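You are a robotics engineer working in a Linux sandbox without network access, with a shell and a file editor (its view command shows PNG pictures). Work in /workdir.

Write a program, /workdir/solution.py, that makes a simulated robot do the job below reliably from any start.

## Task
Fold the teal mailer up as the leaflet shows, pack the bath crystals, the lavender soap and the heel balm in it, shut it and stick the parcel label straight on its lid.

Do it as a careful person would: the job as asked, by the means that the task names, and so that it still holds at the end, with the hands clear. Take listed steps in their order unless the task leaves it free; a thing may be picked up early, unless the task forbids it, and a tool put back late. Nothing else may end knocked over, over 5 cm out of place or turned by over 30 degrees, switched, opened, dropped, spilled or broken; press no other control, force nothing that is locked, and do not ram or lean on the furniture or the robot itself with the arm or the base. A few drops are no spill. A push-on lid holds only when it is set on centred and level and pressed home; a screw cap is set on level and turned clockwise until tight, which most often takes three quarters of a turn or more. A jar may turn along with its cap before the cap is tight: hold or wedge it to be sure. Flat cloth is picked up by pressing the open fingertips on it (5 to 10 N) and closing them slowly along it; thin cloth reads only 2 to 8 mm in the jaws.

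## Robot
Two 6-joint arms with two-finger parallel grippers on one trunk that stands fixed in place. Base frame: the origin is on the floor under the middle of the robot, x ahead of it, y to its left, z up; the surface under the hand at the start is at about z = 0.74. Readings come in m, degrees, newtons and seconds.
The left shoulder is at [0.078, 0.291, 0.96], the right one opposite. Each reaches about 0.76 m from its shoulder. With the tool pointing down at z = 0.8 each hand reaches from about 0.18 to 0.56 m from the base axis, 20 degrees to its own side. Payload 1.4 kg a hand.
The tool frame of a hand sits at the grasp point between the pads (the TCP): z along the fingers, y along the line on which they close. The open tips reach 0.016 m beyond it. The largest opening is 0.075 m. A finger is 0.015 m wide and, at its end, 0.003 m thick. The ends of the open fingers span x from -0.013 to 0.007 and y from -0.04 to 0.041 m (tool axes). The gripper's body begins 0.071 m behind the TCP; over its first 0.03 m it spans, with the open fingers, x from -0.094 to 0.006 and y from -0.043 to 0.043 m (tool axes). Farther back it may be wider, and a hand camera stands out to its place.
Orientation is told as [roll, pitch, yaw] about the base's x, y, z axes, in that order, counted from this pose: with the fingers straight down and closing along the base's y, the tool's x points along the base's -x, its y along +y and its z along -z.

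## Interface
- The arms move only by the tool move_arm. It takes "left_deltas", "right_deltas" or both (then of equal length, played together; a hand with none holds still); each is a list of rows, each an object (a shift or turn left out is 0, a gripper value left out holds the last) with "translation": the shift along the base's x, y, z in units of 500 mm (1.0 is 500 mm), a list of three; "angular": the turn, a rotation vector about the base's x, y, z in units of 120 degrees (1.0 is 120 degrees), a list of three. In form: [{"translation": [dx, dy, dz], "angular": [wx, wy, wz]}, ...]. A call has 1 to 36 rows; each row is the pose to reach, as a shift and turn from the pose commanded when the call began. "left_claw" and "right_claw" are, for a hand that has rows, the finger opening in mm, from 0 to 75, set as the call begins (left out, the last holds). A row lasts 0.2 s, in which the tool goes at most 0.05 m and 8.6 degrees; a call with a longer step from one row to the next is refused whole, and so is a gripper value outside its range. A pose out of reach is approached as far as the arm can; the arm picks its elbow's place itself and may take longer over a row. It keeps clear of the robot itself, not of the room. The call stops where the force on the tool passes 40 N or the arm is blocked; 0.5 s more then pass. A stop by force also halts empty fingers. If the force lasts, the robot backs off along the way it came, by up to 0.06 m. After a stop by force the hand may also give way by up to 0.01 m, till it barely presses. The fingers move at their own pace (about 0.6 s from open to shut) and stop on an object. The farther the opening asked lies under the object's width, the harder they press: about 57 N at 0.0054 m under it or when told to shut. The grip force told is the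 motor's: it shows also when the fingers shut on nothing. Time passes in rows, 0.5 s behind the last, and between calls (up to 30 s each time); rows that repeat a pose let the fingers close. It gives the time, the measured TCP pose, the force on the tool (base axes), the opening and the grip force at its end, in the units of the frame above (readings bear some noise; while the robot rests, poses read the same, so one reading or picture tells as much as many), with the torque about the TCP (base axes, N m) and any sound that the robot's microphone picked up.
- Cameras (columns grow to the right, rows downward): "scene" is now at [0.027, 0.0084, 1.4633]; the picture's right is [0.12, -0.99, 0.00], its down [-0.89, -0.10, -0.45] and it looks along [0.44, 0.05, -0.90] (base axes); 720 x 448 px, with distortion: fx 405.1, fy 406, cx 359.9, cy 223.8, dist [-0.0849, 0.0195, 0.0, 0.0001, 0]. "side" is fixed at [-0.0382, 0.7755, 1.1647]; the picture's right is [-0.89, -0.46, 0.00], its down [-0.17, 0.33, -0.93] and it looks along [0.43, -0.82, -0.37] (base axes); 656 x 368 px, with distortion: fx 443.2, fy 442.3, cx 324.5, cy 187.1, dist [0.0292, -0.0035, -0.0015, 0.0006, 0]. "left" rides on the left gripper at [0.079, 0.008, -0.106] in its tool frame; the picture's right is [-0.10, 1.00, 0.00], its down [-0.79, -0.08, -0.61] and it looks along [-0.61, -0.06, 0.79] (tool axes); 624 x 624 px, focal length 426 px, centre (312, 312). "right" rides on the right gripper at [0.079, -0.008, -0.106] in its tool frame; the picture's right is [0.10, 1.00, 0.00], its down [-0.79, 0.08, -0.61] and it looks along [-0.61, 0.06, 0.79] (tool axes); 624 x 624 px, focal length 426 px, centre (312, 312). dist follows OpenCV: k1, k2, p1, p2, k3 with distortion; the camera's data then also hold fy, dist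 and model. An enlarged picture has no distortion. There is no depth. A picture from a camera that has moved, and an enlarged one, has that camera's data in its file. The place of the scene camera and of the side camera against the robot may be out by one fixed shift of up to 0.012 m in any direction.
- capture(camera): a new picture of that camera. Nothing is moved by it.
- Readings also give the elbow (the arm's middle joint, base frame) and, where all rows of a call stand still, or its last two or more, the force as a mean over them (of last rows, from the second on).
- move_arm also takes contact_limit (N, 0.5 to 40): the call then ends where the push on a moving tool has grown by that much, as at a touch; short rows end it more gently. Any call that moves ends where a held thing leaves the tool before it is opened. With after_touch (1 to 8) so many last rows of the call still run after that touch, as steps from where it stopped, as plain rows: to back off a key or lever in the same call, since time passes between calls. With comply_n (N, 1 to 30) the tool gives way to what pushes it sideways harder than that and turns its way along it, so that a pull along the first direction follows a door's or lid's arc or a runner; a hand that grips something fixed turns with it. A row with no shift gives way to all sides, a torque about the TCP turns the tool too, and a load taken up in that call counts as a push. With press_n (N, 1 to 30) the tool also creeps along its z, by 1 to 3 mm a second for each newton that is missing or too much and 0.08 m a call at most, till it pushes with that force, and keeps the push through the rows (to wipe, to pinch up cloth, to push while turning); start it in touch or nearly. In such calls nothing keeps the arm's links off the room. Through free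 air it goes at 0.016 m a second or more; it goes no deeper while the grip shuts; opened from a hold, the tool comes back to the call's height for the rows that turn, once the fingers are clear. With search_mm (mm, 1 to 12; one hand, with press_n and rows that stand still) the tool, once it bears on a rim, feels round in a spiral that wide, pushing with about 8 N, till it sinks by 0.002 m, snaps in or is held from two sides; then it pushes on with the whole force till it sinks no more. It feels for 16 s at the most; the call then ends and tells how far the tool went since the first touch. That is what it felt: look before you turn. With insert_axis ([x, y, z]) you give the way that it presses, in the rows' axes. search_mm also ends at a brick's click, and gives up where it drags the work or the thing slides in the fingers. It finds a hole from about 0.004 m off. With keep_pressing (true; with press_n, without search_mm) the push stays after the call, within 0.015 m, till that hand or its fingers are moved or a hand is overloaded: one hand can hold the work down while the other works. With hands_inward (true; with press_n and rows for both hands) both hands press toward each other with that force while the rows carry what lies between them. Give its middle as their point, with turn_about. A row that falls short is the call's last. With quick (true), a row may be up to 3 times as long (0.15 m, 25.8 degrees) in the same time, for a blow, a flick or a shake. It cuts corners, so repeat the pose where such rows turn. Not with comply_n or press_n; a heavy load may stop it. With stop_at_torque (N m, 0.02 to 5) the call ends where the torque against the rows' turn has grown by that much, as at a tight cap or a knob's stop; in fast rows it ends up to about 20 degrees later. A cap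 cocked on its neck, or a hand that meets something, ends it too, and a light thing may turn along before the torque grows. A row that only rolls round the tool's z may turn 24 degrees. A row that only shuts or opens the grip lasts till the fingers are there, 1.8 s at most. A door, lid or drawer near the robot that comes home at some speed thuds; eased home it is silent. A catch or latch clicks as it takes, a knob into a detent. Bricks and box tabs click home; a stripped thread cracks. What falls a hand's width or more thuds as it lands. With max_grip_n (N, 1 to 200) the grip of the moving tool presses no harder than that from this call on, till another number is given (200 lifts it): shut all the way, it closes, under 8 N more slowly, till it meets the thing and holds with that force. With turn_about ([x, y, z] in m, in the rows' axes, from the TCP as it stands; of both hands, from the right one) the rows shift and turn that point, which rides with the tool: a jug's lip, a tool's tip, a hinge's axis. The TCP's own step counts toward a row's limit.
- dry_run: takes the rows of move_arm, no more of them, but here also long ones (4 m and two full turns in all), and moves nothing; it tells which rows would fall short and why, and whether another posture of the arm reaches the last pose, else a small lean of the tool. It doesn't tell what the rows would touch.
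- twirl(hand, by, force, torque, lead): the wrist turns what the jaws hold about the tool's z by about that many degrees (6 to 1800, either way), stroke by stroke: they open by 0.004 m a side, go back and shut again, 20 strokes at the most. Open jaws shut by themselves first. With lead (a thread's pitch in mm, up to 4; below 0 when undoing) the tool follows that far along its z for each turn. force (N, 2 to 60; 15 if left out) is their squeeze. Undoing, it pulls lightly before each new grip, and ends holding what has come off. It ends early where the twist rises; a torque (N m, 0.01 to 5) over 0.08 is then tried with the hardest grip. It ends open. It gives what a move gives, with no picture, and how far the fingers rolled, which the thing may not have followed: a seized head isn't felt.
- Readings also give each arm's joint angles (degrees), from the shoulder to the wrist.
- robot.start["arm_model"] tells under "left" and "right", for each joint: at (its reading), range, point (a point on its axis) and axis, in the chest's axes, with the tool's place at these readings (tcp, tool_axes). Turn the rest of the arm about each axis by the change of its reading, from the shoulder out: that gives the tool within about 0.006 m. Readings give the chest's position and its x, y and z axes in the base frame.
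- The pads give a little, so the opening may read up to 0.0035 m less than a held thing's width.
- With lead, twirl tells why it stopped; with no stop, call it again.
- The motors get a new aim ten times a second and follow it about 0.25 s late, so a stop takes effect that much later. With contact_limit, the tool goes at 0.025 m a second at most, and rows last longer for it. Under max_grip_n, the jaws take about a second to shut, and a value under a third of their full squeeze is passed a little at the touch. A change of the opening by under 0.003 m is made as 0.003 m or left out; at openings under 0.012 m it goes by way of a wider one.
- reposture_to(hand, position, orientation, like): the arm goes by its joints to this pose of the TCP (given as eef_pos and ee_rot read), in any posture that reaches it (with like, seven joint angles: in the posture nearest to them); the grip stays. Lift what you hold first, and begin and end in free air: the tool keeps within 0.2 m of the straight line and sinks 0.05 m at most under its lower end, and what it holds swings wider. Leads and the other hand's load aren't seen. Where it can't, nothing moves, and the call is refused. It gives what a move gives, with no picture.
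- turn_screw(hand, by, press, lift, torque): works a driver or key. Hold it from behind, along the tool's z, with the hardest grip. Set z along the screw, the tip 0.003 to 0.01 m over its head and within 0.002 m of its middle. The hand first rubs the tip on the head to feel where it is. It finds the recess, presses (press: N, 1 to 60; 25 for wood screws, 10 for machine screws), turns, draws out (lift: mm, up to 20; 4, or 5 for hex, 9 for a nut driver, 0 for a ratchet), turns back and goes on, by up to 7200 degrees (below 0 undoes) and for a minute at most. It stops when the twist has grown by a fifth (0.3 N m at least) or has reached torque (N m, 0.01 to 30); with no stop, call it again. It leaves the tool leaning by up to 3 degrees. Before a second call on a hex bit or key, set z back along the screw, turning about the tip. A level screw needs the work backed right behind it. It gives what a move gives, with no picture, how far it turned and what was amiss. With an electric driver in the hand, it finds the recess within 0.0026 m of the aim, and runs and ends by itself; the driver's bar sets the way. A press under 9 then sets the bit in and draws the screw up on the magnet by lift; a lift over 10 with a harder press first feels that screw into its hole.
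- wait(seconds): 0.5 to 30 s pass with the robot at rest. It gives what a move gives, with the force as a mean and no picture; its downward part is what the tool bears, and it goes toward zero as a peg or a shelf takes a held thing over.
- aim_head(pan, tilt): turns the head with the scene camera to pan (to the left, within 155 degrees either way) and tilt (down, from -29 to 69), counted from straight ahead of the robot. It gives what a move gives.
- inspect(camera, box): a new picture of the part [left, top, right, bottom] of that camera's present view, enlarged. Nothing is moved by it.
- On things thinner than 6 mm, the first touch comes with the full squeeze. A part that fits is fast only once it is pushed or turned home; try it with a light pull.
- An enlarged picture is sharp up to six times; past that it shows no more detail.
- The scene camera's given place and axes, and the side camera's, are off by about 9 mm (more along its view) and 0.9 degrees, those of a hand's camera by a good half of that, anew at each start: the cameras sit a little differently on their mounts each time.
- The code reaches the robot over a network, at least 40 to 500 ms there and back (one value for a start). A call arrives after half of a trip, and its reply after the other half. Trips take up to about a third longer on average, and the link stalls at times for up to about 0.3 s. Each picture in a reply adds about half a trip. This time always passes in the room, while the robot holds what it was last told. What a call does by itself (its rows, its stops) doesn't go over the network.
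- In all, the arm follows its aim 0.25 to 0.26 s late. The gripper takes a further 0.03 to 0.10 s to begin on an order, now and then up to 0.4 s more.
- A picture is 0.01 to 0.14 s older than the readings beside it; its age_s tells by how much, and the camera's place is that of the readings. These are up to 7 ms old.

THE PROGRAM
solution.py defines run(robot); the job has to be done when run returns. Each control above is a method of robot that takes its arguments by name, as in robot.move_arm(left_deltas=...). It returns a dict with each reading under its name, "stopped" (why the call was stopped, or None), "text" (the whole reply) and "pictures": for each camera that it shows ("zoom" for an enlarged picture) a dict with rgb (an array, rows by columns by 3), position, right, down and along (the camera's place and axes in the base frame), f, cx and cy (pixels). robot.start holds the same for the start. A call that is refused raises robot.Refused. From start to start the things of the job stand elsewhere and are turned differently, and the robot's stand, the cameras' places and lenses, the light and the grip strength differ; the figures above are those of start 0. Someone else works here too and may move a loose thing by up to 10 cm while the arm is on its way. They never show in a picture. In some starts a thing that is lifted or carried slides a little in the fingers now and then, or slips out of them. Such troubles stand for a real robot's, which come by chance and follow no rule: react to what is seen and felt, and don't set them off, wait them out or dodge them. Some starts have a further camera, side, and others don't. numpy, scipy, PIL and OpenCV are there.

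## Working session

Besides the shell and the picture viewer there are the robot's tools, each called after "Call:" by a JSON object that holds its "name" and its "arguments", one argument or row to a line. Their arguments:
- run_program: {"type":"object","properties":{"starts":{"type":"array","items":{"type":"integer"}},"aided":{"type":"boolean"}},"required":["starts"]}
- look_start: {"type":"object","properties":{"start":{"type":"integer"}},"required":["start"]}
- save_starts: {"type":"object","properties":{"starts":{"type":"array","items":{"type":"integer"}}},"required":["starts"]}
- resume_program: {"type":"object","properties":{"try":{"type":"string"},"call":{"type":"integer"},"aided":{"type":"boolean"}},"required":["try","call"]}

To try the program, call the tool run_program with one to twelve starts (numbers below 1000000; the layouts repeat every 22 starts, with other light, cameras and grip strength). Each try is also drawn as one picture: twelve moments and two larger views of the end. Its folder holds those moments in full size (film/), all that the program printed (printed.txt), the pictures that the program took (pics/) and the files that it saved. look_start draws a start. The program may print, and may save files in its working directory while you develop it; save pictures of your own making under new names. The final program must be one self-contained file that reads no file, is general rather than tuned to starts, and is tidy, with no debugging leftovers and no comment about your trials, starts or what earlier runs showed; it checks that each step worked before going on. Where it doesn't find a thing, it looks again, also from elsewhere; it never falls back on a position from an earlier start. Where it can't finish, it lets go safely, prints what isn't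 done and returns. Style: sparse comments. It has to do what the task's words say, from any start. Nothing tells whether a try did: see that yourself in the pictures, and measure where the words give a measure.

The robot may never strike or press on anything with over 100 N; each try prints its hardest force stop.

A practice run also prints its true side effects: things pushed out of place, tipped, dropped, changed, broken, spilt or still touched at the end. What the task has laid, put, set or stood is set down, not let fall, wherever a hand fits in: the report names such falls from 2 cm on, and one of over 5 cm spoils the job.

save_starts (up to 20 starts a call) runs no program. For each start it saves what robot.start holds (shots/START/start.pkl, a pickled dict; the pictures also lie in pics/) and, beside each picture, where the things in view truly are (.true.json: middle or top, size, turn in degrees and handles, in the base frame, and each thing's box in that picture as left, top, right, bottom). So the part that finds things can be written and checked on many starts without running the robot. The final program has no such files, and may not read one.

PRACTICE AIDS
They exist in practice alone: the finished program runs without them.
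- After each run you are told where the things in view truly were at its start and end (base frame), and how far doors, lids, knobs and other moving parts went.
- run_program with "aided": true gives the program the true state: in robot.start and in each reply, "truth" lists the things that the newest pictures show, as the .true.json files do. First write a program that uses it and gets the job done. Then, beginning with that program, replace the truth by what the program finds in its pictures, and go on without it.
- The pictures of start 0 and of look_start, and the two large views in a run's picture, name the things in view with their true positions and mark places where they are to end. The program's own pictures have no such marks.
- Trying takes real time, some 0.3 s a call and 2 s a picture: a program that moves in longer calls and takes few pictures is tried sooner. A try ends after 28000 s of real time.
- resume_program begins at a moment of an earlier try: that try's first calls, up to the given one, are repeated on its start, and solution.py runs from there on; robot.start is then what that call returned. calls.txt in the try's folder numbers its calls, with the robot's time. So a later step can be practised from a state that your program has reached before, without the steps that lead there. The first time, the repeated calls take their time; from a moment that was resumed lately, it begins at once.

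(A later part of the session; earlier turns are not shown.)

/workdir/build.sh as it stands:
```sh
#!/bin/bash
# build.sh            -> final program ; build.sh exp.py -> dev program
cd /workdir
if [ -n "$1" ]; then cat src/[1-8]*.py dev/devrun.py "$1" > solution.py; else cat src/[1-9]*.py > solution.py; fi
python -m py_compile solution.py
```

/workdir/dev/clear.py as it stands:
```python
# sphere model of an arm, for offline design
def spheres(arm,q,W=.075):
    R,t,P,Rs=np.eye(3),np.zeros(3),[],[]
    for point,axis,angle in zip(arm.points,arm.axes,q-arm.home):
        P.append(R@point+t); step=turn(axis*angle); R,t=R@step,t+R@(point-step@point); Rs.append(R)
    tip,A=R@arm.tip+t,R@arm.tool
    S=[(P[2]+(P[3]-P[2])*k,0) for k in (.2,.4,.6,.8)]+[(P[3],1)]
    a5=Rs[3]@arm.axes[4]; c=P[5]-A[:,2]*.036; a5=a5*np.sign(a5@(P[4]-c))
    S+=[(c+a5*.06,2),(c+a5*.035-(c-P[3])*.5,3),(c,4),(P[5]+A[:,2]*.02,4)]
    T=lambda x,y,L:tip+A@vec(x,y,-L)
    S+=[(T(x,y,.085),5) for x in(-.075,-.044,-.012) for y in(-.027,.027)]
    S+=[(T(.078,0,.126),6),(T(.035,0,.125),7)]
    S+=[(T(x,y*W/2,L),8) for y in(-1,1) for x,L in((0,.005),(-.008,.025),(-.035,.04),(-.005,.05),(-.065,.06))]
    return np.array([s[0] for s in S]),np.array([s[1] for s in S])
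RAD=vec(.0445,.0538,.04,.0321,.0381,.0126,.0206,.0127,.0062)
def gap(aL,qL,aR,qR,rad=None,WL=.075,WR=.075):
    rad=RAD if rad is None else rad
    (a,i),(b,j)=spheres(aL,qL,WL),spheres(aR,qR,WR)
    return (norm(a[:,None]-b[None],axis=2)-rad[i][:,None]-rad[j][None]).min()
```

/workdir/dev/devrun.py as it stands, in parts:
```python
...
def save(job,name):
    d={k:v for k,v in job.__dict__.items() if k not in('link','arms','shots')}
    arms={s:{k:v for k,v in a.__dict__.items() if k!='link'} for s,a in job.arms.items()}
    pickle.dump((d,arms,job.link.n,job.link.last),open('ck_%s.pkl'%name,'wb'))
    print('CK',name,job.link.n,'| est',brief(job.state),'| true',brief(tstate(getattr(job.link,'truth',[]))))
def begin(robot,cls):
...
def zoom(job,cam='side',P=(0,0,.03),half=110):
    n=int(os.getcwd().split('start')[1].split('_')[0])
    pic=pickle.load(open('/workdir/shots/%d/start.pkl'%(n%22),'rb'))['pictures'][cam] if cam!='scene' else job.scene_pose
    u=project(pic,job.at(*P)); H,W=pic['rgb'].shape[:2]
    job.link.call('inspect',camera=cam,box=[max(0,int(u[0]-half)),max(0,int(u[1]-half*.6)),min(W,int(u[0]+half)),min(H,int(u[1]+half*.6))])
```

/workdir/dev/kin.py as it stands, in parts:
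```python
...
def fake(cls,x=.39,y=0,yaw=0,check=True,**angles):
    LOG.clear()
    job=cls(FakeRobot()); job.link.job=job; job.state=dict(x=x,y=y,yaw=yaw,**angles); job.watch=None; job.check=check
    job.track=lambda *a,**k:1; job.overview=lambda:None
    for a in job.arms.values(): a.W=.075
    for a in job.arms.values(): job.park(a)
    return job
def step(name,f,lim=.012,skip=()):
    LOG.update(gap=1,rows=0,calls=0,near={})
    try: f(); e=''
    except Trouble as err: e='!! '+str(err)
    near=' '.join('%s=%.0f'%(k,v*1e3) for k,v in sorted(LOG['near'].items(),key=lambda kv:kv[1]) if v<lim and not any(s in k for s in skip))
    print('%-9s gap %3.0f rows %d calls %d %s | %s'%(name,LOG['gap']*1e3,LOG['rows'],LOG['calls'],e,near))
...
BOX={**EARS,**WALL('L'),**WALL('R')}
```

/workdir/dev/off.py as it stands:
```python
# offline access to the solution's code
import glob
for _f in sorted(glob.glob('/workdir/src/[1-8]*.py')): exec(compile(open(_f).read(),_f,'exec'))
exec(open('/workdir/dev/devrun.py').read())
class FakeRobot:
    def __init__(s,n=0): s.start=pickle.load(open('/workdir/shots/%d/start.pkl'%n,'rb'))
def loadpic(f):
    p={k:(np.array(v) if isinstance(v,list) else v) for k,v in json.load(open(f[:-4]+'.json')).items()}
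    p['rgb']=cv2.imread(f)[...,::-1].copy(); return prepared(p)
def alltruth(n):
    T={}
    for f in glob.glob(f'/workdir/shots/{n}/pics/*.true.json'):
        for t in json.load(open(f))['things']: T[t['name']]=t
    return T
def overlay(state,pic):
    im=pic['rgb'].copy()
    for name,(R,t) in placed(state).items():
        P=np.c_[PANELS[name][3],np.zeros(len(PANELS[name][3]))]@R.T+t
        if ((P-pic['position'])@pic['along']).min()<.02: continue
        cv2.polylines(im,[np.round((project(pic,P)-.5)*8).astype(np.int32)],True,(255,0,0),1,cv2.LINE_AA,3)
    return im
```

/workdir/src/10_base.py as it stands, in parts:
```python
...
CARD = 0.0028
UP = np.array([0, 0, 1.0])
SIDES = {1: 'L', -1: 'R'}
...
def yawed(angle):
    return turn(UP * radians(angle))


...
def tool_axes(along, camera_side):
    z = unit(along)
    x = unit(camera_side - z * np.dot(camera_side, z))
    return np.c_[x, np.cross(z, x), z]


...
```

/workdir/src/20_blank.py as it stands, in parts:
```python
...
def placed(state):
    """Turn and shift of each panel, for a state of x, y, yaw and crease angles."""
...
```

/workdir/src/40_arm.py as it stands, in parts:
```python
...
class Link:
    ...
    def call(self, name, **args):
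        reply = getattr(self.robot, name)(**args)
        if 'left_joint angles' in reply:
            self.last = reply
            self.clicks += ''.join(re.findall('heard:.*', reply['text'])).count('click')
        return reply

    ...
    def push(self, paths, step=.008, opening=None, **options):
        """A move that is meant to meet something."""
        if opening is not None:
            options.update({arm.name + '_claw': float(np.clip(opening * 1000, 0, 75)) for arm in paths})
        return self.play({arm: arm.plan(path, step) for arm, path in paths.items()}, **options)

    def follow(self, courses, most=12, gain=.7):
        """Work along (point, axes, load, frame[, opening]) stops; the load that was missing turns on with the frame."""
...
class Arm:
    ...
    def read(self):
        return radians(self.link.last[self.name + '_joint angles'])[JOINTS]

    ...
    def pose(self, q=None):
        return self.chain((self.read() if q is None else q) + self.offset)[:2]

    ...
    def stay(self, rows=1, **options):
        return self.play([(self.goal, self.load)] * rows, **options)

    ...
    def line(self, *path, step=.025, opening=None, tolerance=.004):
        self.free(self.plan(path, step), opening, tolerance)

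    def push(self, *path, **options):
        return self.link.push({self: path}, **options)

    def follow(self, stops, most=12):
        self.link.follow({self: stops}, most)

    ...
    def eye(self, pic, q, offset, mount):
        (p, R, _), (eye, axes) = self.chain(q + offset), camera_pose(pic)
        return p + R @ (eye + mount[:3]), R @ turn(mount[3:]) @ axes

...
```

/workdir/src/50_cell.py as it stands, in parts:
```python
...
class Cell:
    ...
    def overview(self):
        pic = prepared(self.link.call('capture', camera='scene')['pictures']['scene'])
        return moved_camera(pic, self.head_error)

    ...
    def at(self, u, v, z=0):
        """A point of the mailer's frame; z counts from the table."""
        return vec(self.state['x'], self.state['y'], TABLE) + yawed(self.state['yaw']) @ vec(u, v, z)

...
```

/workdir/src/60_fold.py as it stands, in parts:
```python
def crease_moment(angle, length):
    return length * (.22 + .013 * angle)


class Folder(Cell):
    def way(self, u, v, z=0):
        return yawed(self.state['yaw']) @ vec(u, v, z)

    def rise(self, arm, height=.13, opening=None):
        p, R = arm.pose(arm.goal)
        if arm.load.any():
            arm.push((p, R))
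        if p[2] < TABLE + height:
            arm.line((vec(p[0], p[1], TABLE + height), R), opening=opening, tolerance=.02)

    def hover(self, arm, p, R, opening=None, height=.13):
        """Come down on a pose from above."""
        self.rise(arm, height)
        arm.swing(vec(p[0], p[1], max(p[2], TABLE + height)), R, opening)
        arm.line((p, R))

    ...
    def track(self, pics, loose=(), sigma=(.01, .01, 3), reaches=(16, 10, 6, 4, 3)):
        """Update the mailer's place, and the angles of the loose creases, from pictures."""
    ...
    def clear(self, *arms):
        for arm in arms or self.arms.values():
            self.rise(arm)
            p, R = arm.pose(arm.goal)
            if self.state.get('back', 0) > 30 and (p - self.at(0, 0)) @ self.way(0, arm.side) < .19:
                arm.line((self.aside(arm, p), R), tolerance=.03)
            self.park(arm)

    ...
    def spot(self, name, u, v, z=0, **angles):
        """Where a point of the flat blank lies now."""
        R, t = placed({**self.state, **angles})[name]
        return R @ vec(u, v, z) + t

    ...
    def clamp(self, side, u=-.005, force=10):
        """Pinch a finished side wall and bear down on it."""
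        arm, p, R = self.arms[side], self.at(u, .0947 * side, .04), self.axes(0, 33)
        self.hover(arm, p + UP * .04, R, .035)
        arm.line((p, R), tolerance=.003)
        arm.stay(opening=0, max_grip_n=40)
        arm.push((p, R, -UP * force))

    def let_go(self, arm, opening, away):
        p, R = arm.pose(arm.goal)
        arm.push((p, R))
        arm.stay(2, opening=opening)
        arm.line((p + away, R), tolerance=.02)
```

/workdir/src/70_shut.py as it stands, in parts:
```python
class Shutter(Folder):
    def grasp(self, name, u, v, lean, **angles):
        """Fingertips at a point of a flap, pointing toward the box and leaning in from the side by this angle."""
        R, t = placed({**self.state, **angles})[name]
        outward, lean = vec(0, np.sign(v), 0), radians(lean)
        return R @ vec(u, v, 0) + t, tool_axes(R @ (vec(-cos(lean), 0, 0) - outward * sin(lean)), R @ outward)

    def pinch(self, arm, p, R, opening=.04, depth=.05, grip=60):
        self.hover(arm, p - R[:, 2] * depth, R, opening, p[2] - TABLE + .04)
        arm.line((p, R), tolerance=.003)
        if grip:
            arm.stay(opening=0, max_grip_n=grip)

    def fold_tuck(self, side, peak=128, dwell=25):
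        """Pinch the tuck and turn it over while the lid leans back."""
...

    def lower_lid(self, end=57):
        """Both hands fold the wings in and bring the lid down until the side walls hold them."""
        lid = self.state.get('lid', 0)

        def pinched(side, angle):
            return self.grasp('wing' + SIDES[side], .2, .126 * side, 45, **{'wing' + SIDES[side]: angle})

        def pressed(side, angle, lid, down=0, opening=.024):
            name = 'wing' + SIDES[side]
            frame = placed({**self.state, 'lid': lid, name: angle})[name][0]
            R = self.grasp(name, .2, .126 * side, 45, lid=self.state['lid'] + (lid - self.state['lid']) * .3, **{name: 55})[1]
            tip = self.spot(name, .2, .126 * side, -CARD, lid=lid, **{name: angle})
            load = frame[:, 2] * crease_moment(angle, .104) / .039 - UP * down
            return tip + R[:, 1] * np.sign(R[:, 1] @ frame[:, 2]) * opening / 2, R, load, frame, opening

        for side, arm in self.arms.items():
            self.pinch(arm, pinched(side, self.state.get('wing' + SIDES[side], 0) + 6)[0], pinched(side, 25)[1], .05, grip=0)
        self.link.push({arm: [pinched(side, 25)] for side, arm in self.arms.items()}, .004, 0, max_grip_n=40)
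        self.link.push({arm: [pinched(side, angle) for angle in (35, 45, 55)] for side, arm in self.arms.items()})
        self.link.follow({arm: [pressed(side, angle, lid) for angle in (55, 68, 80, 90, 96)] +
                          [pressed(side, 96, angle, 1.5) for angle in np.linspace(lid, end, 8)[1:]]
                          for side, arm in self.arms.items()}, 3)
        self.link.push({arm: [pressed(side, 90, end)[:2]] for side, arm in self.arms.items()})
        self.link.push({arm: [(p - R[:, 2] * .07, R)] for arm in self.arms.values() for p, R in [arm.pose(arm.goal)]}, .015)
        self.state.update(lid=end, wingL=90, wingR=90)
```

Call:
{"name": "resume_program", "arguments": {
  "try": "064_start0",
  "call": 407,
  "aided": true
}}

```text
start 0: the program ran to its end; ended at 1049 s after 33 calls; force stops 0; side effects: none; picture: runs/065_start0/film.png
truly, at the start (base frame, m): teal mailer middle [0.345, 0.034, 0.741], turned -94.0 degrees; bath crystals middle [0.48, 0.276, 0.748], turned -140.0 degrees; teal mailer inside top [0.349, 0.034, 0.743], turned -94.0 degrees; lavender soap middle [0.407, 0.4, 0.748], turned 60.0 degrees; heel balm middle [0.299, -0.25, 0.748], turned -10.0 degrees; parcel label middle [0.506, -0.308, 0.815], turned -117.0 degrees; teal mailer right front ear middle [0.249, -0.081, 0.741], turned to -0.0 degrees (shut 90.0, open 0.0); teal mailer right outer wall middle [0.338, -0.096, 0.741], turned to -0.0 degrees (shut 90.0, open 0.0); teal mailer right wall top middle [0.335, -0.13, 0.741], turned to 0.0 degrees (shut 90.0, open 0.0); teal mailer front wall middle [0.255, 0.04, 0.741], turned to 0.0 degrees (shut 90.0, open 0.0); teal mailer left front ear middle [0.264, 0.161, 0.741],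 turned to -0.0 degrees (shut 90.0, open 0.0); teal mailer left outer wall middle [0.353, 0.164, 0.741], turned to -0.0 degrees (shut 90.0, open 0.0); teal mailer right inner wall middle [0.333, -0.165, 0.741], turned to 0.0 degrees (shut 90.0, open 0.0); teal mailer left wall top middle [0.356, 0.199, 0.741], turned to 0.0 degrees (shut 90.0, open 0.0); teal mailer left inner wall middle [0.358, 0.233, 0.741], turned to 0.0 degrees (shut 90.0, open 0.0); teal mailer right back ear middle [0.427, -0.092, 0.741], turned to 0.0 degrees (shut 90.0, open 0.0)
truly, at the end (base frame, m): teal mailer middle [0.305, 0.107, 0.742], turned -91.0 degrees; bath crystals middle [0.48, 0.276, 0.748], turned -140.0 degrees; teal mailer inside top [0.309, 0.107, 0.743], turned -91.0 degrees; lavender soap middle [0.407, 0.4, 0.748], turned 60.0 degrees; heel balm middle [0.299, -0.25, 0.748], turned -10.0 degrees; parcel label middle [0.506, -0.308, 0.815], turned -117.0 degrees; teal mailer left lid wing middle [0.351, 0.215, 0.862], turned to 21.7 degrees (shut 90.0, open 0.0); teal mailer left wall top middle [0.306, 0.203, 0.804], turned to 94.9 degrees (shut 90.0, open 0.0); teal mailer left outer wall middle [0.306, 0.206, 0.773], turned to 89.6 degrees (shut 90.0, open 0.0); teal mailer left inner wall middle [0.306, 0.199, 0.773], turned to 85.4 degrees (shut 90.0, open 0.0); teal mailer tuck flap middle [0.325, 0.107, 0.916], turned to 91.8 degrees (shut 90.0, open 0.0); teal mailer lid middle [0.358, 0.107, 0.862], turned to 3.7 degrees (shut 90.0, open 0.0); label feeder middle [0.536, -0.324, 0.777], turned -117.0 degrees; teal mailer front wall middle [0.245, 0.108, 0.773], turned to 89.5 degrees (shut 90.0, open 0.0); teal mailer back wall middle [0.363, 0.107, 0.773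], turned to 90.9 degrees (shut 90.0, open 0.0); teal mailer right lid wing middle [0.346, -0.001, 0.862], turned to 25.3 degrees (shut 90.0, open 0.0)
truly, parts that move: teal mailer right front ear turns from 90 (shut) to 0 (open) degrees: -0 at the start, -0 to -0 on the way, -0 at the end; teal mailer right outer wall turns from 90 (shut) to 0 (open) degrees: -0 at the start, -0 to 90.4 on the way, 89.6 at the end; teal mailer right wall top turns from 90 (shut) to 0 (open) degrees: 0 at the start, 0 to 95.4 on the way, 94.9 at the end; teal mailer front wall turns from 90 (shut) to 0 (open) degrees: 0 at the start, 0 to 89.5 on the way, 89.5 at the end; teal mailer left front ear turns from 90 (shut) to 0 (open) degrees: -0 at the start, -0 to -0 on the way, -0 at the end; teal mailer left outer wall turns from 90 (shut) to 0 (open) degrees: -0 at the start, -0 to 89.7 on the way, 89.6 at the end; teal mailer right inner wall turns from 90 (shut) to 0 (open) degrees: 0 at the start, 0 to 90.9 on the way, 85.4 at the end; teal mailer left wall top turns from 90 (shut) to 0 (open) degrees: 0 at the start, 0 to 95 on the way, 94.9 at the end
L=32 wingR=38
418 r 30,-87,149 at 35,-97,149 F-1,-8,0 w23.8  (346,17,4.0) lid=-9 tuck=74 wingL=32 wingR=38
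419 l 29,80,150 at 36,97,148 F1,11,2 w23.3  (346,16,4.0) lid=-11 tuck=75 wingL=32 wingR=38
419 r 29,-80,150 at 38,-97,149 F-0,-11,1 w23.5  (346,16,4.0) lid=-11 tuck=75 wingL=32 wingR=38
420 l 29,76,150 at 37,97,148 F-1,15,4 w23.1  (346,16,4.0) lid=-11 tuck=76 wingL=32 wingR=38
420 r 29,-76,150 at 38,-95,150 F1,-13,1 w23.3  (346,16,4.0) lid=-11 tuck=76 wingL=32 wingR=38
421 l 15,76,144 at 28,96,148 F2,13,5 w23.1  (346,16,4.0) lid=-6 tuck=76 wingL=33 wingR=39
421 r 15,-76,144 at 29,-96,149 F2,-13,5 w23.3  (346,16,4.0) lid=-6 tuck=76 wingL=33 wingR=39
422 l 2,76,136 at 17,96,142 F2,13,6 w23.3  (346,16,4.0) tuck=89 wingL=37 wingR=42
422 r 2,-76,136 at 17,-98,142 F1,-13,5 w23.3  (346,16,4.0) tuck=89 wingL=37 wingR=42
423 l -9,76,127 at -0,97,129 F-1,13,7 w23.3  (346,16,4.0) tuck=110 wingL=39 wingR=45
423 r -9,-76,127 at 0,-99,128 F2,-12,4 w23.3  (346,16,4.0) tuck=110 wingL=39 wingR=45
424 l -19,76,115 at -10,96,118 F-0,13,6 w23.3  (346,16,4.0) tuck=122 wingL=40 wingR=44
424 r -19,-76,115 at -9,-99,117 F1,-13,6 w23.3  (346,16,4.0) tuck=122 wingL=40 wingR=44
425 l -26,76,102 at -11,96,109 F-2,16,10 w23.1  (346,16,4.0) tuck=138 wingL=39 wingR=43
425 r -26,-76,102 at -8,-100,109 F-1,-16,8 w23.1  (346,16,4.0) tuck=138 wingL=39 wingR=43
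426 l -31,76,88 at -7,96,105 F-3,18,13 w23.1  (346,17,4.0) tuck=150 wingL=39 wingR=42
426 r -31,-76,88 at -4,-99,106 F-1,-16,11 w23.1  (346,17,4.0) tuck=150 wingL=39 wingR=42
427 l -34,76,73 at 0,95,104 F-5,19,16 w22.7  (346,17,4.0) lid=26 wingL=38 wingR=41
427 r -34,-76,73 at 3,-99,106 F-4,-19,15 w22.9  (346,17,4.0) lid=26 wingL=38 wingR=41
428 l -34,80,73 at -1,97,104 F2,6,5 w23.8  (346,17,4.0) lid=27 wingL=37 wingR=40
428 r -34,-80,73 at 3,-101,106 F-0,-8,9 w23.8  (346,17,4.0) lid=27 wingL=37 wingR=40
429 l -82,109,115 at -28,96,101 F3,3,3 w24.0  (320,15,2.0) tuck=147 wingL=40 wingR=40 left hand out of reach, approached as far as the arm can: row 2 (row 2: the arm would meet the robot's body; short by 0.009 m and 0.0 degrees)
429 r -82,-109,115 at -33,-103,104 F3,-3,2 w24.0  (320,15,2.0) tuck=147 wingL=40 wingR=40 left hand out of reach, approached as far as the arm can: row 2 (row 2: the arm would meet the robot's body; short by 0.009 m and 0.0 degrees)
track (355,20,1.5) lid=57 tuck=73 wingL=90 wingR=90 0.094
CK low 440 | est (355,20,1.5) lid=57 tuck=73 wingL=90 wingR=90 | true (305,107,-1.0) lid=4 tuck=92 wingL=22 wingR=25
```

```bash
cd /workdir; head -c 2000 runs/065_start0/printed.txt
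```

```text
408 l 62,158,182 at 61,161,182 F-1,1,0 w49.9  (367,20,2.0) lid=-13 tuck=71
409 l 62,158,179 at 61,158,179 F-1,1,0 w49.9  (367,20,2.0) lid=-13 tuck=71
410 l 70,126,142 at 69,124,142 F-1,1,1 w49.9  (367,20,2.0) lid=-13 tuck=71
411 r 61,-158,182 at 63,-161,179 F-2,-0,-0 w49.5  (367,20,2.0) lid=-13 tuck=71
412 r 61,-158,179 at 63,-157,179 F-1,-0,0 w49.5  (367,20,2.0) lid=-13 tuck=71
413 r 69,-126,142 at 69,-125,142 F2,-0,0 w49.5  (367,20,2.0) lid=-13 tuck=71
414 l 58,122,144 at 58,121,146 F1,1,1 w2.2  (367,17,2.0) lid=-12 tuck=71 wingL=24 wingR=24
414 r 58,-122,144 at 59,-120,149 F-1,-0,0 w2.2  (367,17,2.0) lid=-12 tuck=71 wingL=24 wingR=24
415 l 43,109,147 at 44,108,150 F0,1,2 w2.2  (368,17,3.0) lid=-12 tuck=71 wingL=53 wingR=55
415 r 43,-109,147 at 47,-108,151 F2,0,0 w2.2  (368,17,3.0) lid=-12 tuck=71 wingL=53 wingR=55
416 l 37,102,148 at 34,97,148 F1,1,-0 w24.2  (348,17,4.0) lid=-8 tuck=71 wingL=32 wingR=37
416 r 37,-102,148 at 35,-96,149 F0,-2,0 w24.2  (348,17,4.0) lid=-8 tuck=71 wingL=32 wingR=37
417 l 33,95,149 at 33,98,148 F0,3,1 w24.0  (346,17,4.0) lid=-9 tuck=72 wingL=32 wingR=37
417 r 33,-95,149 at 34,-96,150 F2,-3,1 w24.0  (346,17,4.0) lid=-9 tuck=72 wingL=32 wingR=37
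418 l 30,87,149 at 34,97,148 F-0,8,1 w23.8  (346,17,4.0) lid=-9 tuck=74 wingL=32 wingR=38
418 r 30,-87,149 at 35,-97,149 F-1,-8,0 w23.8  (346,17,4.0) lid=-9 tuck=74 wingL=32 wingR=38
419 l 29,80,150 at 36,97,148 F1,11,2 w23.3  (346,16,4.0) lid=-11 tuck=75 wingL=32 wingR=38
419 r 29,-80,150 at 38,-97,149 F-0,-11,1 w23.5  (346,16,4.0) lid=-11 tuck=75 wingL=32 wingR=38
420 l 29,76,150 at 37,97,148 F-1,15,4 w23.1  (346,16,4.0) lid=-11 tuck=76 wingL=32 wingR=38
420 r 29,-76,150 at 38,-95,150 F1,-13,1 w23.3  (346,16,4.0) lid=-11 tuck=76 wingL=32 wingR=38
421 l 15,76,144 at 28,96,148 F2,13,5 w23.1  (346,16,4.0) lid=-6 tuck=76 wingL=33 wingR=39
421 r 15,-76,144 at 29,-96,149 F2,-13,5 w23.3  (346,16,4.0) lid=-6 tuck=76 wingL=33 wingR=39
422 l 2,76,136 at 17,96,142 F2,13,6 w23.3  (346,16,4.0) tuck=89 wing
```

View /workdir/runs/065_start0/film.png

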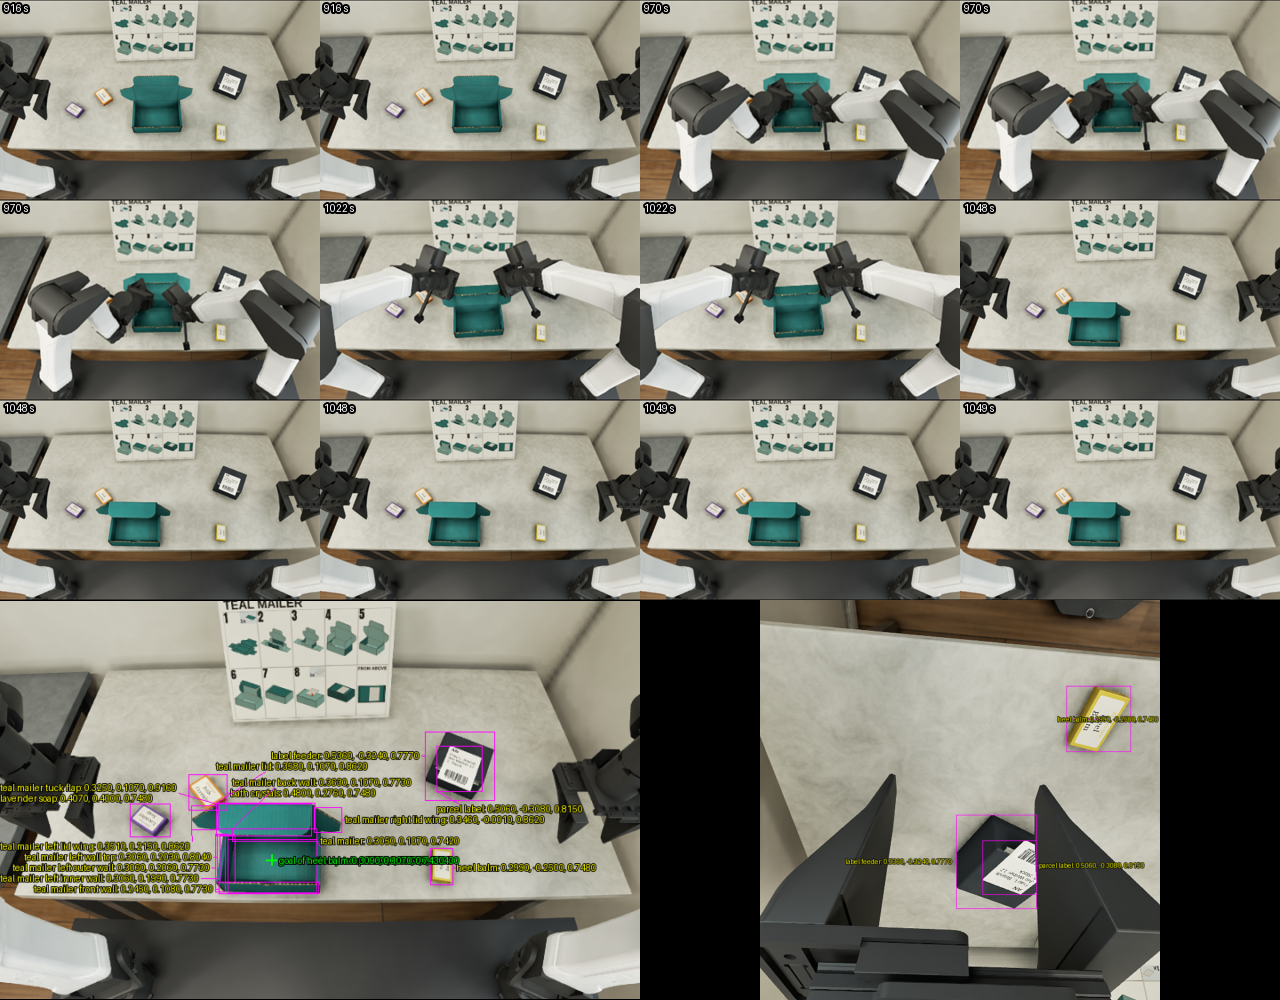

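```bash
cd /workdir
python - <<'E'
s=open('src/70_shut.py').read()
s=s[:s.index('    def lower_lid')]
s+='''    def hold_lid(self, side):
        arm = self.arms[side]
        p, R = self.grasp('tuck', .268, .052 * side, 40)
        self.pinch(arm, p, R)
        arm.push((p, R, -UP * 5))

    def fold_wing(self, side, peak=150, dwell=22):
        """One fingertip takes the wing round while the other hand holds the lid."""
        arm, holder, name = self.arms[side], self.arms[-side], 'wing' + SIDES[side]
        held, now = holder.pose(holder.goal), self.state.get(name, 0)

        def finger(angle, share=1, gap=0):
            frame = placed({**self.state, name: angle})[name][0]
            R = self.grasp(name, .196, .128 * side, 52, lid=0, **{name: np.interp(angle, (0, 90, 150), (5, 60, 80))})[1]
            bulk = abs(frame[:, 2] @ R) @ (.007, .002, 0)
            tip = self.spot(name, .196, .128 * side, -CARD / 2 - bulk - gap, **{name: angle})
            return tip, R, frame[:, 2] * share * crease_moment(angle, .104) / .041, frame

        def brace(stop):
            return *held, -UP * 5 - .8 * stop[2], np.eye(3)

        self.pinch(arm, *finger(now, gap=.012)[:2], 0, grip=0)
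        stops = [finger(angle) for angle in np.linspace(now, peak, int((peak - now) / 14) + 2)[1:]]
        self.link.follow({arm: stops, holder: [brace(stop) for stop in stops]}, 4)
        self.link.call('wait', seconds=dwell)
        stops = [finger(peak - 60 * k, 1 - k) for k in (.25, .5, .75, 1)] + [finger(peak - 70, 0, .01)]
        self.link.push({arm: [stop[:3] for stop in stops], holder: [brace(stop)[:3] for stop in stops]}, .012)
        p, R = arm.pose(arm.goal)
        arm.line((p - R[:, 2] * .05, R), tolerance=.02)
        self.state[name] = peak - 60
'''
open('src/70_shut.py','w').write(s)
E
cat > dev/t.py <<'E'
exec(open('/workdir/dev/kin.py').read())
np.seterr(all='ignore')
for X,Y in((.364,.021),(.39,.06),(.41,0)):
    job=fake(Shutter,X,Y,0,**BOX); L,R=job.arms[1],job.arms[-1]
    for s in(1,-1):
        step('hold',lambda:job.hold_lid(-s),skip=['finger/tuck'])
        step('wing',lambda:job.fold_wing(s))
        step('clear',lambda:(job.clear(job.arms[s]),s==1 and job.let_go(R,.04,-R.pose()[1][:,2]*.05),s==1 and job.clear(R)),skip=['finger/tuck'])
    step('clamp',lambda:job.clamp(-1,-.035))
E
python dev/t.py
```

```text
hold      gap 397 rows 28 calls 6  | 
wing      gap  76 rows 53 calls 16  | rfinger/tuck=-1 lfinger/wingL=5
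clear     gap 189 rows 46 calls 7  | 
hold      gap 438 rows 28 calls 6  | 
wing      gap  74 rows 53 calls 16  | lfinger/tuck=-1 rfinger/wingR=5
clear     gap 189 rows 15 calls 2  | 
clamp     gap  86 rows 26 calls 5  | rfinger/front earR=-1 rfinger/topR=0 rfinger/outerR=1 rfinger/innerR=1 rfinger/wingR=6 rbody/wingR=9
hold      gap 364 rows 28 calls 6  | 
wing      gap  79 rows 53 calls 16  | rfinger/tuck=-1 lfinger/wingL=5
clear     gap 189 rows 46 calls 7  | 
hold      gap 481 rows 28 calls 6  | 
wing      gap  74 rows 53 calls 16  | lfinger/tuck=-1 rfinger/wingR=5
clear     gap 189 rows 15 calls 2  | 
clamp     gap  86 rows 28 calls 5  | rfinger/front earR=-1 rfinger/topR=0 rfinger/outerR=1 rfinger/innerR=1 rfinger/wingR=6 rbody/wingR=9
hold      gap 427 rows 28 calls 6  | 
wing      gap  77 rows 53 calls 16  | rfinger/tuck=-1 lfinger/wingL=5
clear     gap 189 rows 46 calls 7  | 
hold      gap 427 rows 28 calls 6  | 
wing      gap  77 rows 53 calls 16  | lfinger/tuck=-1 rfinger/wingR=5
clear     gap 189 rows 15 calls 2  | 
clamp     gap  89 rows 26 calls 5  | rfinger/front earR=-1 rfinger/topR=0 rfinger/outerR=1 rfinger/innerR=1 rfinger/wingR=6 rbody/wingR=9
```

```bash
cd /workdir; cat > dev/e.py <<'E'
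RESUME='063_start0/ck_walls.pkl'
ONLY=['lid','tuck','wingL','wingR']
def run(robot):
    job=begin(robot,Shutter); L,R=job.arms[1],job.arms[-1]
    job.state.update({'front':90,'back':90,'front earL':90,'front earR':90,'back earL':90,'back earR':90})
    job.hold_lid(-1)
    job.verbose=True
    job.fold_wing(1)
    job.verbose=False
    job.clear(L)
    job.let_go(R,.04,-R.pose()[1][:,2]*.05)
    job.clear()
    job.track([job.overview()],['lid','tuck','wingL','wingR'])
    save(job,'wl')
    job.hold_lid(1)
    job.fold_wing(-1)
    job.clear(R)
    job.track([job.overview()],['lid','tuck','wingL','wingR'])
    zoom(job,'side',(0,0,.11),130)
    save(job,'wr')
E
./build.sh dev/e.py
```

```text
(no output)
```

Call:
{"name": "resume_program", "arguments": {
  "try": "063_start0",
  "call": 373,
  "aided": true
}}

```text
start 0: the program ran to its end; ended at 1053 s after 60 calls; force stops 0; side effects: gift box flap is still touched; picture: runs/066_start0/film.png
truly, at the start (base frame, m): teal mailer middle [0.345, 0.034, 0.741], turned -94.0 degrees; bath crystals middle [0.48, 0.276, 0.748], turned -140.0 degrees; teal mailer inside top [0.349, 0.034, 0.743], turned -94.0 degrees; lavender soap middle [0.407, 0.4, 0.748], turned 60.0 degrees; heel balm middle [0.299, -0.25, 0.748], turned -10.0 degrees; parcel label middle [0.506, -0.308, 0.815], turned -117.0 degrees; teal mailer right front ear middle [0.249, -0.081, 0.741], turned to -0.0 degrees (shut 90.0, open 0.0); teal mailer right outer wall middle [0.338, -0.096, 0.741], turned to -0.0 degrees (shut 90.0, open 0.0); teal mailer right wall top middle [0.335, -0.13, 0.741], turned to 0.0 degrees (shut 90.0, open 0.0); teal mailer front wall middle [0.255, 0.04, 0.741], turned to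 0.0 degrees (shut 90.0, open 0.0); teal mailer left front ear middle [0.264, 0.161, 0.741], turned to -0.0 degrees (shut 90.0, open 0.0); teal mailer left outer wall middle [0.353, 0.164, 0.741], turned to -0.0 degrees (shut 90.0, open 0.0); teal mailer right inner wall middle [0.333, -0.165, 0.741], turned to 0.0 degrees (shut 90.0, open 0.0); teal mailer left wall top middle [0.356, 0.199, 0.741], turned to 0.0 degrees (shut 90.0, open 0.0); teal mailer left inner wall middle [0.358, 0.233, 0.741], turned to 0.0 degrees (shut 90.0, open 0.0); teal mailer right back ear middle [0.427, -0.092, 0.741], turned to 0.0 degrees (shut 90.0, open 0.0)
truly, at the end (base frame, m): teal mailer middle [0.362, 0.021, 0.742], turned -88.0 degrees; bath crystals middle [0.48, 0.276, 0.748], turned -140.0 degrees; teal mailer inside top [0.366, 0.021, 0.743], turned -88.0 degrees; lavender soap middle [0.407, 0.4, 0.748], turned 60.0 degrees; heel balm middle [0.299, -0.25, 0.748], turned -10.0 degrees; parcel label middle [0.506, -0.308, 0.815], turned -117.0 degrees; teal mailer tuck flap middle [0.419, 0.023, 0.947], turned to -0.3 degrees (shut 90.0, open 0.0); teal mailer left lid wing middle [0.394, 0.106, 0.862], turned to 96.6 degrees (shut 90.0, open 0.0); teal mailer lid middle [0.42, 0.023, 0.862], turned to 1.0 degrees (shut 90.0, open 0.0); teal mailer left wall top middle [0.36, 0.116, 0.805], turned to 79.4 degrees (shut 90.0, open 0.0); teal mailer right lid wing middle [0.399, -0.062, 0.862], turned to 98.6 degrees (shut 90.0, open 0.0); teal mailer left inner wall middle [0.36, 0.112, 0.775], turned to 99.9 degrees (shut 90.0, open 0.0); teal mailer back wall middle [0.421, 0.023, 0.773], turned to 90.3 degrees (shut 90.0, open 0.0); teal mailer left outer wall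 middle [0.36, 0.119, 0.773], turned to 89.7 degrees (shut 90.0, open 0.0); teal mailer right wall top middle [0.365, -0.074, 0.805], turned to 89.5 degrees (shut 90.0, open 0.0); teal mailer front wall middle [0.303, 0.019, 0.773], turned to 89.5 degrees (shut 90.0, open 0.0)
truly, parts that move: teal mailer right front ear turns from 90 (shut) to 0 (open) degrees: -0 at the start, -0 to -0 on the way, -0 at the end; teal mailer right outer wall turns from 90 (shut) to 0 (open) degrees: -0 at the start, -0 to 89.6 on the way, 89.6 at the end; teal mailer right wall top turns from 90 (shut) to 0 (open) degrees: 0 at the start, 0 to 89.5 on the way, 89.5 at the end; teal mailer front wall turns from 90 (shut) to 0 (open) degrees: 0 at the start, 0 to 89.5 on the way, 89.5 at the end; teal mailer left front ear turns from 90 (shut) to 0 (open) degrees: -0 at the start, -0 to -0 on the way, -0 at the end; teal mailer left outer wall turns from 90 (shut) to 0 (open) degrees: -0 at the start, -0 to 89.7 on the way, 89.7 at the end; teal mailer right inner wall turns from 90 (shut) to 0 (open) degrees: 0 at the start, 0 to 89.9 on the way, 89.9 at the end; teal mailer left wall top turns from 90 (shut) to 0 (open) degrees: 0 at the start, 0 to 79.4 on the way, 79.4 at the end
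381 l 71,167,178 at 69,168,177 F-1,0,1 w0.0  (364,21,1.0) 
382 l 71,167,169 at 72,167,171 F0,0,1 w0.0  (364,21,1.0) 
383 l 75,128,138 at 75,127,139 F-0,-1,1 w0.0  (364,21,1.0) 
384 l 53,128,138 at 54,127,137 F5,1,-1 w0.0  (364,21,2.0) wingL=13
384 r 59,-52,210 at 58,-52,210 F-0,-2,8 w2.0  (364,21,2.0) wingL=13
385 l 44,125,138 at 44,126,138 F3,1,-1 w0.0  (362,20,2.0) wingL=23
385 r 59,-52,210 at 58,-53,210 F-2,-2,10 w2.2  (362,20,2.0) wingL=23
386 l 36,121,138 at 36,122,138 F3,2,0 w0.0  (362,20,2.0) wingL=36
386 r 59,-52,210 at 57,-52,210 F-1,-2,9 w2.2  (362,20,2.0) wingL=36
387 l 28,115,138 at 26,113,138 F2,2,-0 w0.0  (362,20,2.0) wingL=53
387 r 59,-52,210 at 58,-52,210 F-1,-2,9 w2.2  (362,20,2.0) wingL=53
388 l 23,107,138 at 21,103,139 F0,3,1 w0.0  (362,20,2.0) wingL=69
388 r 59,-52,210 at 58,-52,210 F-2,-4,7 w2.2  (362,20,2.0) wingL=69
389 l 19,98,138 at 19,98,139 F2,2,-1 w0.0  (362,20,2.0) wingL=79
389 r 59,-52,210 at 58,-52,210 F-0,-3,9 w2.2  (362,20,2.0) wingL=79
390 l 18,89,138 at 18,86,140 F0,2,-0 w0.0  (362,20,2.0) wingL=98
390 r 59,-52,210 at 58,-52,210 F-0,-3,7 w2.2  (362,20,2.0) wingL=98
391 l 19,79,138 at 21,76,140 F-2,2,-1 w0.0  (362,20,2.0) tuck=2 wingL=114
391 r 59,-52,210 at 58,-51,210 F-1,-3,6 w2.0  (362,20,2.0) tuck=2 wingL=114
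392 l 22,70,138 at 27,59,148 F-2,2,0 w0.0  (363,21,2.0) tuck=2 wingL=139
392 r 59,-52,210 at 58,-51,210 F-1,-4,6 w2.0  (363,21,2.0) tuck=2 wingL=139
393 l 26,62,138 at 31,56,145 F-1,1,0 w0.0  (363,21,2.0) tuck=2 wingL=148
393 r 59,-52,210 at 58,-51,210 F0,-4,6 w2.0  (363,21,2.0) tuck=2 wingL=148
394 l 33,55,138 at 38,53,143 F-2,2,-1 w0.0  (363,22,2.0) wingL=159
394 r 59,-52,210 at 57,-51,210 F2,-4,8 w2.0  (363,22,2.0) wingL=159
396 l 22,109,138 at 22,108,142 F-0,1,1 w0.0  (363,22,1.0 tilt1) wingL=97
396 r 59,-52,210 at 59,-52,210 F-0,-1,8 w2.0  (363,22,1.0 tilt1) wingL=97
397 l -10,132,169 at -9,132,173 F0,-1,-1 w0.0  (363,22,1.0 tilt1) wingL=97
track (363,23,1.7) wingL=95 0.890
CK wl 406 | est (363,23,1.7) wingL=95 | true (363,22,1.0) wingL=97
track (362,22,2.1) tuck=2 wingL=95 wingR=87 0.844
CK wr 433 | est (362,22,2.1) tuck=2 wingL=95 wingR=87 | true (362,21,2.0) wingL=97 wingR=99
```

```bash
cd /workdir
cat >> src/70_shut.py <<'E'

    def shut(self, side, squeezed=113):
        """One fingertip on the tuck draws the lid down; with the other on the lid, the jaws steer the tuck in."""
        arm, rest, start = self.arms[side], self.state['tuck'], self.state.get('lid', 0)

        def hand(lid, tuck, down, gap=0, rear=None):
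            front = self.spot('tuck', .269, .01 * side, -CARD / 2 - .001, lid=lid, tuck=tuck)
            back = self.spot('lid', .191, .01 * side, -CARD / 2 - .001, lid=lid)
            opening = norm(back - front)
            across = (back - front) / opening
            if rear is not None:
                tilt, opening = radians(rear), .075
                across = self.way(cos(tilt), 0, sin(tilt))
                front = back - across * opening
            elif gap or across[2] > .1 and lid < 40 or lid < 45:
                tilt = radians(np.interp(lid, (0, 45), (28, 8)))
                across = self.way(cos(tilt), 0, sin(tilt))
            R = tool_axes(np.cross(self.way(0, 1), across), self.way(0, side))
            return front + across * opening / 2 + UP * gap, R, -UP * down, yawed(0), opening - .002

        self.hover(arm, *hand(start, rest, 0, .012)[:2], .066, .23)
        arm.follow([hand(lid, rest + 8, 1.7) for lid in np.linspace(start, 50, 7)], 2)
        arm.follow([hand(50, tuck, 2) for tuck in np.linspace(rest + 8, squeezed, 4)[1:]] +
                   [hand(lid, squeezed, 2) for lid in (57, 63, 68)] +
                   [hand(lid, 90, down, rear=12) for lid, down in ((69, 3.5), (76, 4.5), (83, 5), (90, 6), (92, 9))], 2)
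        arm.stay(3)
        self.link.call('wait', seconds=5)
        self.rise(arm, .14)
        self.state.update(lid=90, tuck=90)
E
cat > dev/t.py <<'E'
exec(open('/workdir/dev/kin.py').read())
np.seterr(all='ignore')
for X,Y in((.364,.021),(.39,.06),(.41,0)):
  for s in(1,-1):
    job=fake(Shutter,X,Y,0,**BOX,wingL=90,wingR=90,tuck=73,lid=-12); L,R=job.arms[1],job.arms[-1]
    if X<.37 and s==1: job.watch=lambda a,p,R:print(np.round((p-job.at(0,0))*1e3),round(degrees(np.arcsin(R[0,2]))),round(a.W*1e3),end=' | ') if p[2]<.96 else 0
    step('shut',lambda:job.shut(s),skip=['tuck','lid','wing'])
E
python dev/t.py
```

```text
[ 82.  10. 216.] 28 61 | [ 81.  10. 210.] 28 61 | [ 80.  10. 204.] 28 61 | [ 72.  10. 203.] 28 61 | [ 65.  10. 202.] 28 61 | [ 58.  10. 201.] 28 61 | [ 51.  10. 198.] 27 61 | [ 44.  10. 195.] 25 61 | [ 37.  10. 192.] 24 61 | [ 31.  10. 188.] 23 61 | [ 25.  10. 183.] 21 61 | [ 18.  10. 179.] 20 61 | [ 13.  10. 173.] 18 61 | [  7.  10. 168.] 16 61 | [  2.  10. 162.] 15 61 | [ -2.  10. 157.] 14 61 | [ -6.  10. 152.] 13 61 | [ -9.  10. 147.] 12 61 | [-13.  10. 142.] 10 61 | [-15.  10. 135.] 6 61 | [-18.  10. 128.] 2 61 | [-21.  10. 121.] -2 61 | [-24.  10. 114.] -6 61 | [-21.  10. 112.] -2 56 | [-19.  10. 110.] 2 51 | [-16.  10. 108.] 5 46 | [-19.  10. 104.] 9 46 | [-21.  10.  99.] 12 46 | [-23.  10.  95.] 15 46 | [-24.  10.  90.] 18 46 | [-25.  10.  87.] 21 46 | [-26.  10.  83.] 23 46 | [-31.  10.  83.] 20 73 | [-36.  10.  83.] 16 73 | [-41.  10.  84.] 12 73 | [-43.  10.  80.] 12 73 | [-44.  10.  76.] 12 73 | [-45.  10.  72.] 12 73 | [-46.  10.  67.] 12 73 | [-46.  10.  63.] 12 73 | [-47.  10.  59.] 12 73 | [-47.  10.  58.] 12 73 | [-47.  10.  57.] 12 73 | [-47.  10.  57.] 12 73 | [-47.  10.  57.] 12 73 | [-47.  10.  57.] 12 73 | [-47.  10.  57.] 12 73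 | [-47.  10.  57.] 12 73 | [-47.  10.  57.] 12 73 | [-47.  10.  57.] 12 73 | [-47.  10.  57.] 12 73 | [-47.  10.  57.] 12 73 | [-47.  10.  57.] 12 73 | [-47.  10.  57.] 12 73 | [-47.  10.  77.] 12 73 | [-47.  10.  98.] 12 73 | [-47.  10. 119.] 12 73 | [-47.  10. 140.] 12 73 | shut      gap 270 rows 79 calls 24  | 
shut      gap 231 rows 80 calls 24  | 
shut      gap 315 rows 77 calls 24  | 
shut      gap 579 rows 1 calls 1 !! the right hand cannot reach [0.474 0.05  0.97 ] | 
shut      gap 256 rows 80 calls 24  | 
shut      gap 256 rows 80 calls 24  | 
```

```bash
cd /workdir; cat > dev/e.py <<'E'
RESUME='063_start0/ck_walls.pkl'
ONLY=['lid','tuck','wingL','wingR']
def run(robot):
    job=begin(robot,Shutter); L,R=job.arms[1],job.arms[-1]
    job.state.update({'front':90,'back':90,'front earL':90,'front earR':90,'back earL':90,'back earR':90})
    job.hold_lid(-1)
    job.fold_wing(1,141)
    job.clear(L)
    job.let_go(R,.04,-R.pose()[1][:,2]*.05)
    job.clear()
    job.hold_lid(1)
    job.fold_wing(-1,141)
    job.clear(R)
    job.let_go(L,.04,-L.pose()[1][:,2]*.05)
    job.clear()
    job.track([job.overview()],['lid','tuck','wingL','wingR'])
    save(job,'wings')
    job.clamp(-1,-.03)
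    job.fold_tuck(1)
    job.clear(L)
    job.let_go(R,.035,UP*.05)
    job.clear()
    job.track([job.overview()],['lid','tuck','wingL','wingR'])
    save(job,'tuck')
    job.verbose=True
    job.shut(1)
    job.verbose=False
    zoom(job,'side',(0,0,.06),110)
    job.clear()
    job.link.call('wait',seconds=20)
    job.track([job.overview()],['lid'])
    zoom(job,'side',(0,0,.06),110)
    save(job,'shut')
E
./build.sh dev/e.py
```

```text
(no output)
```

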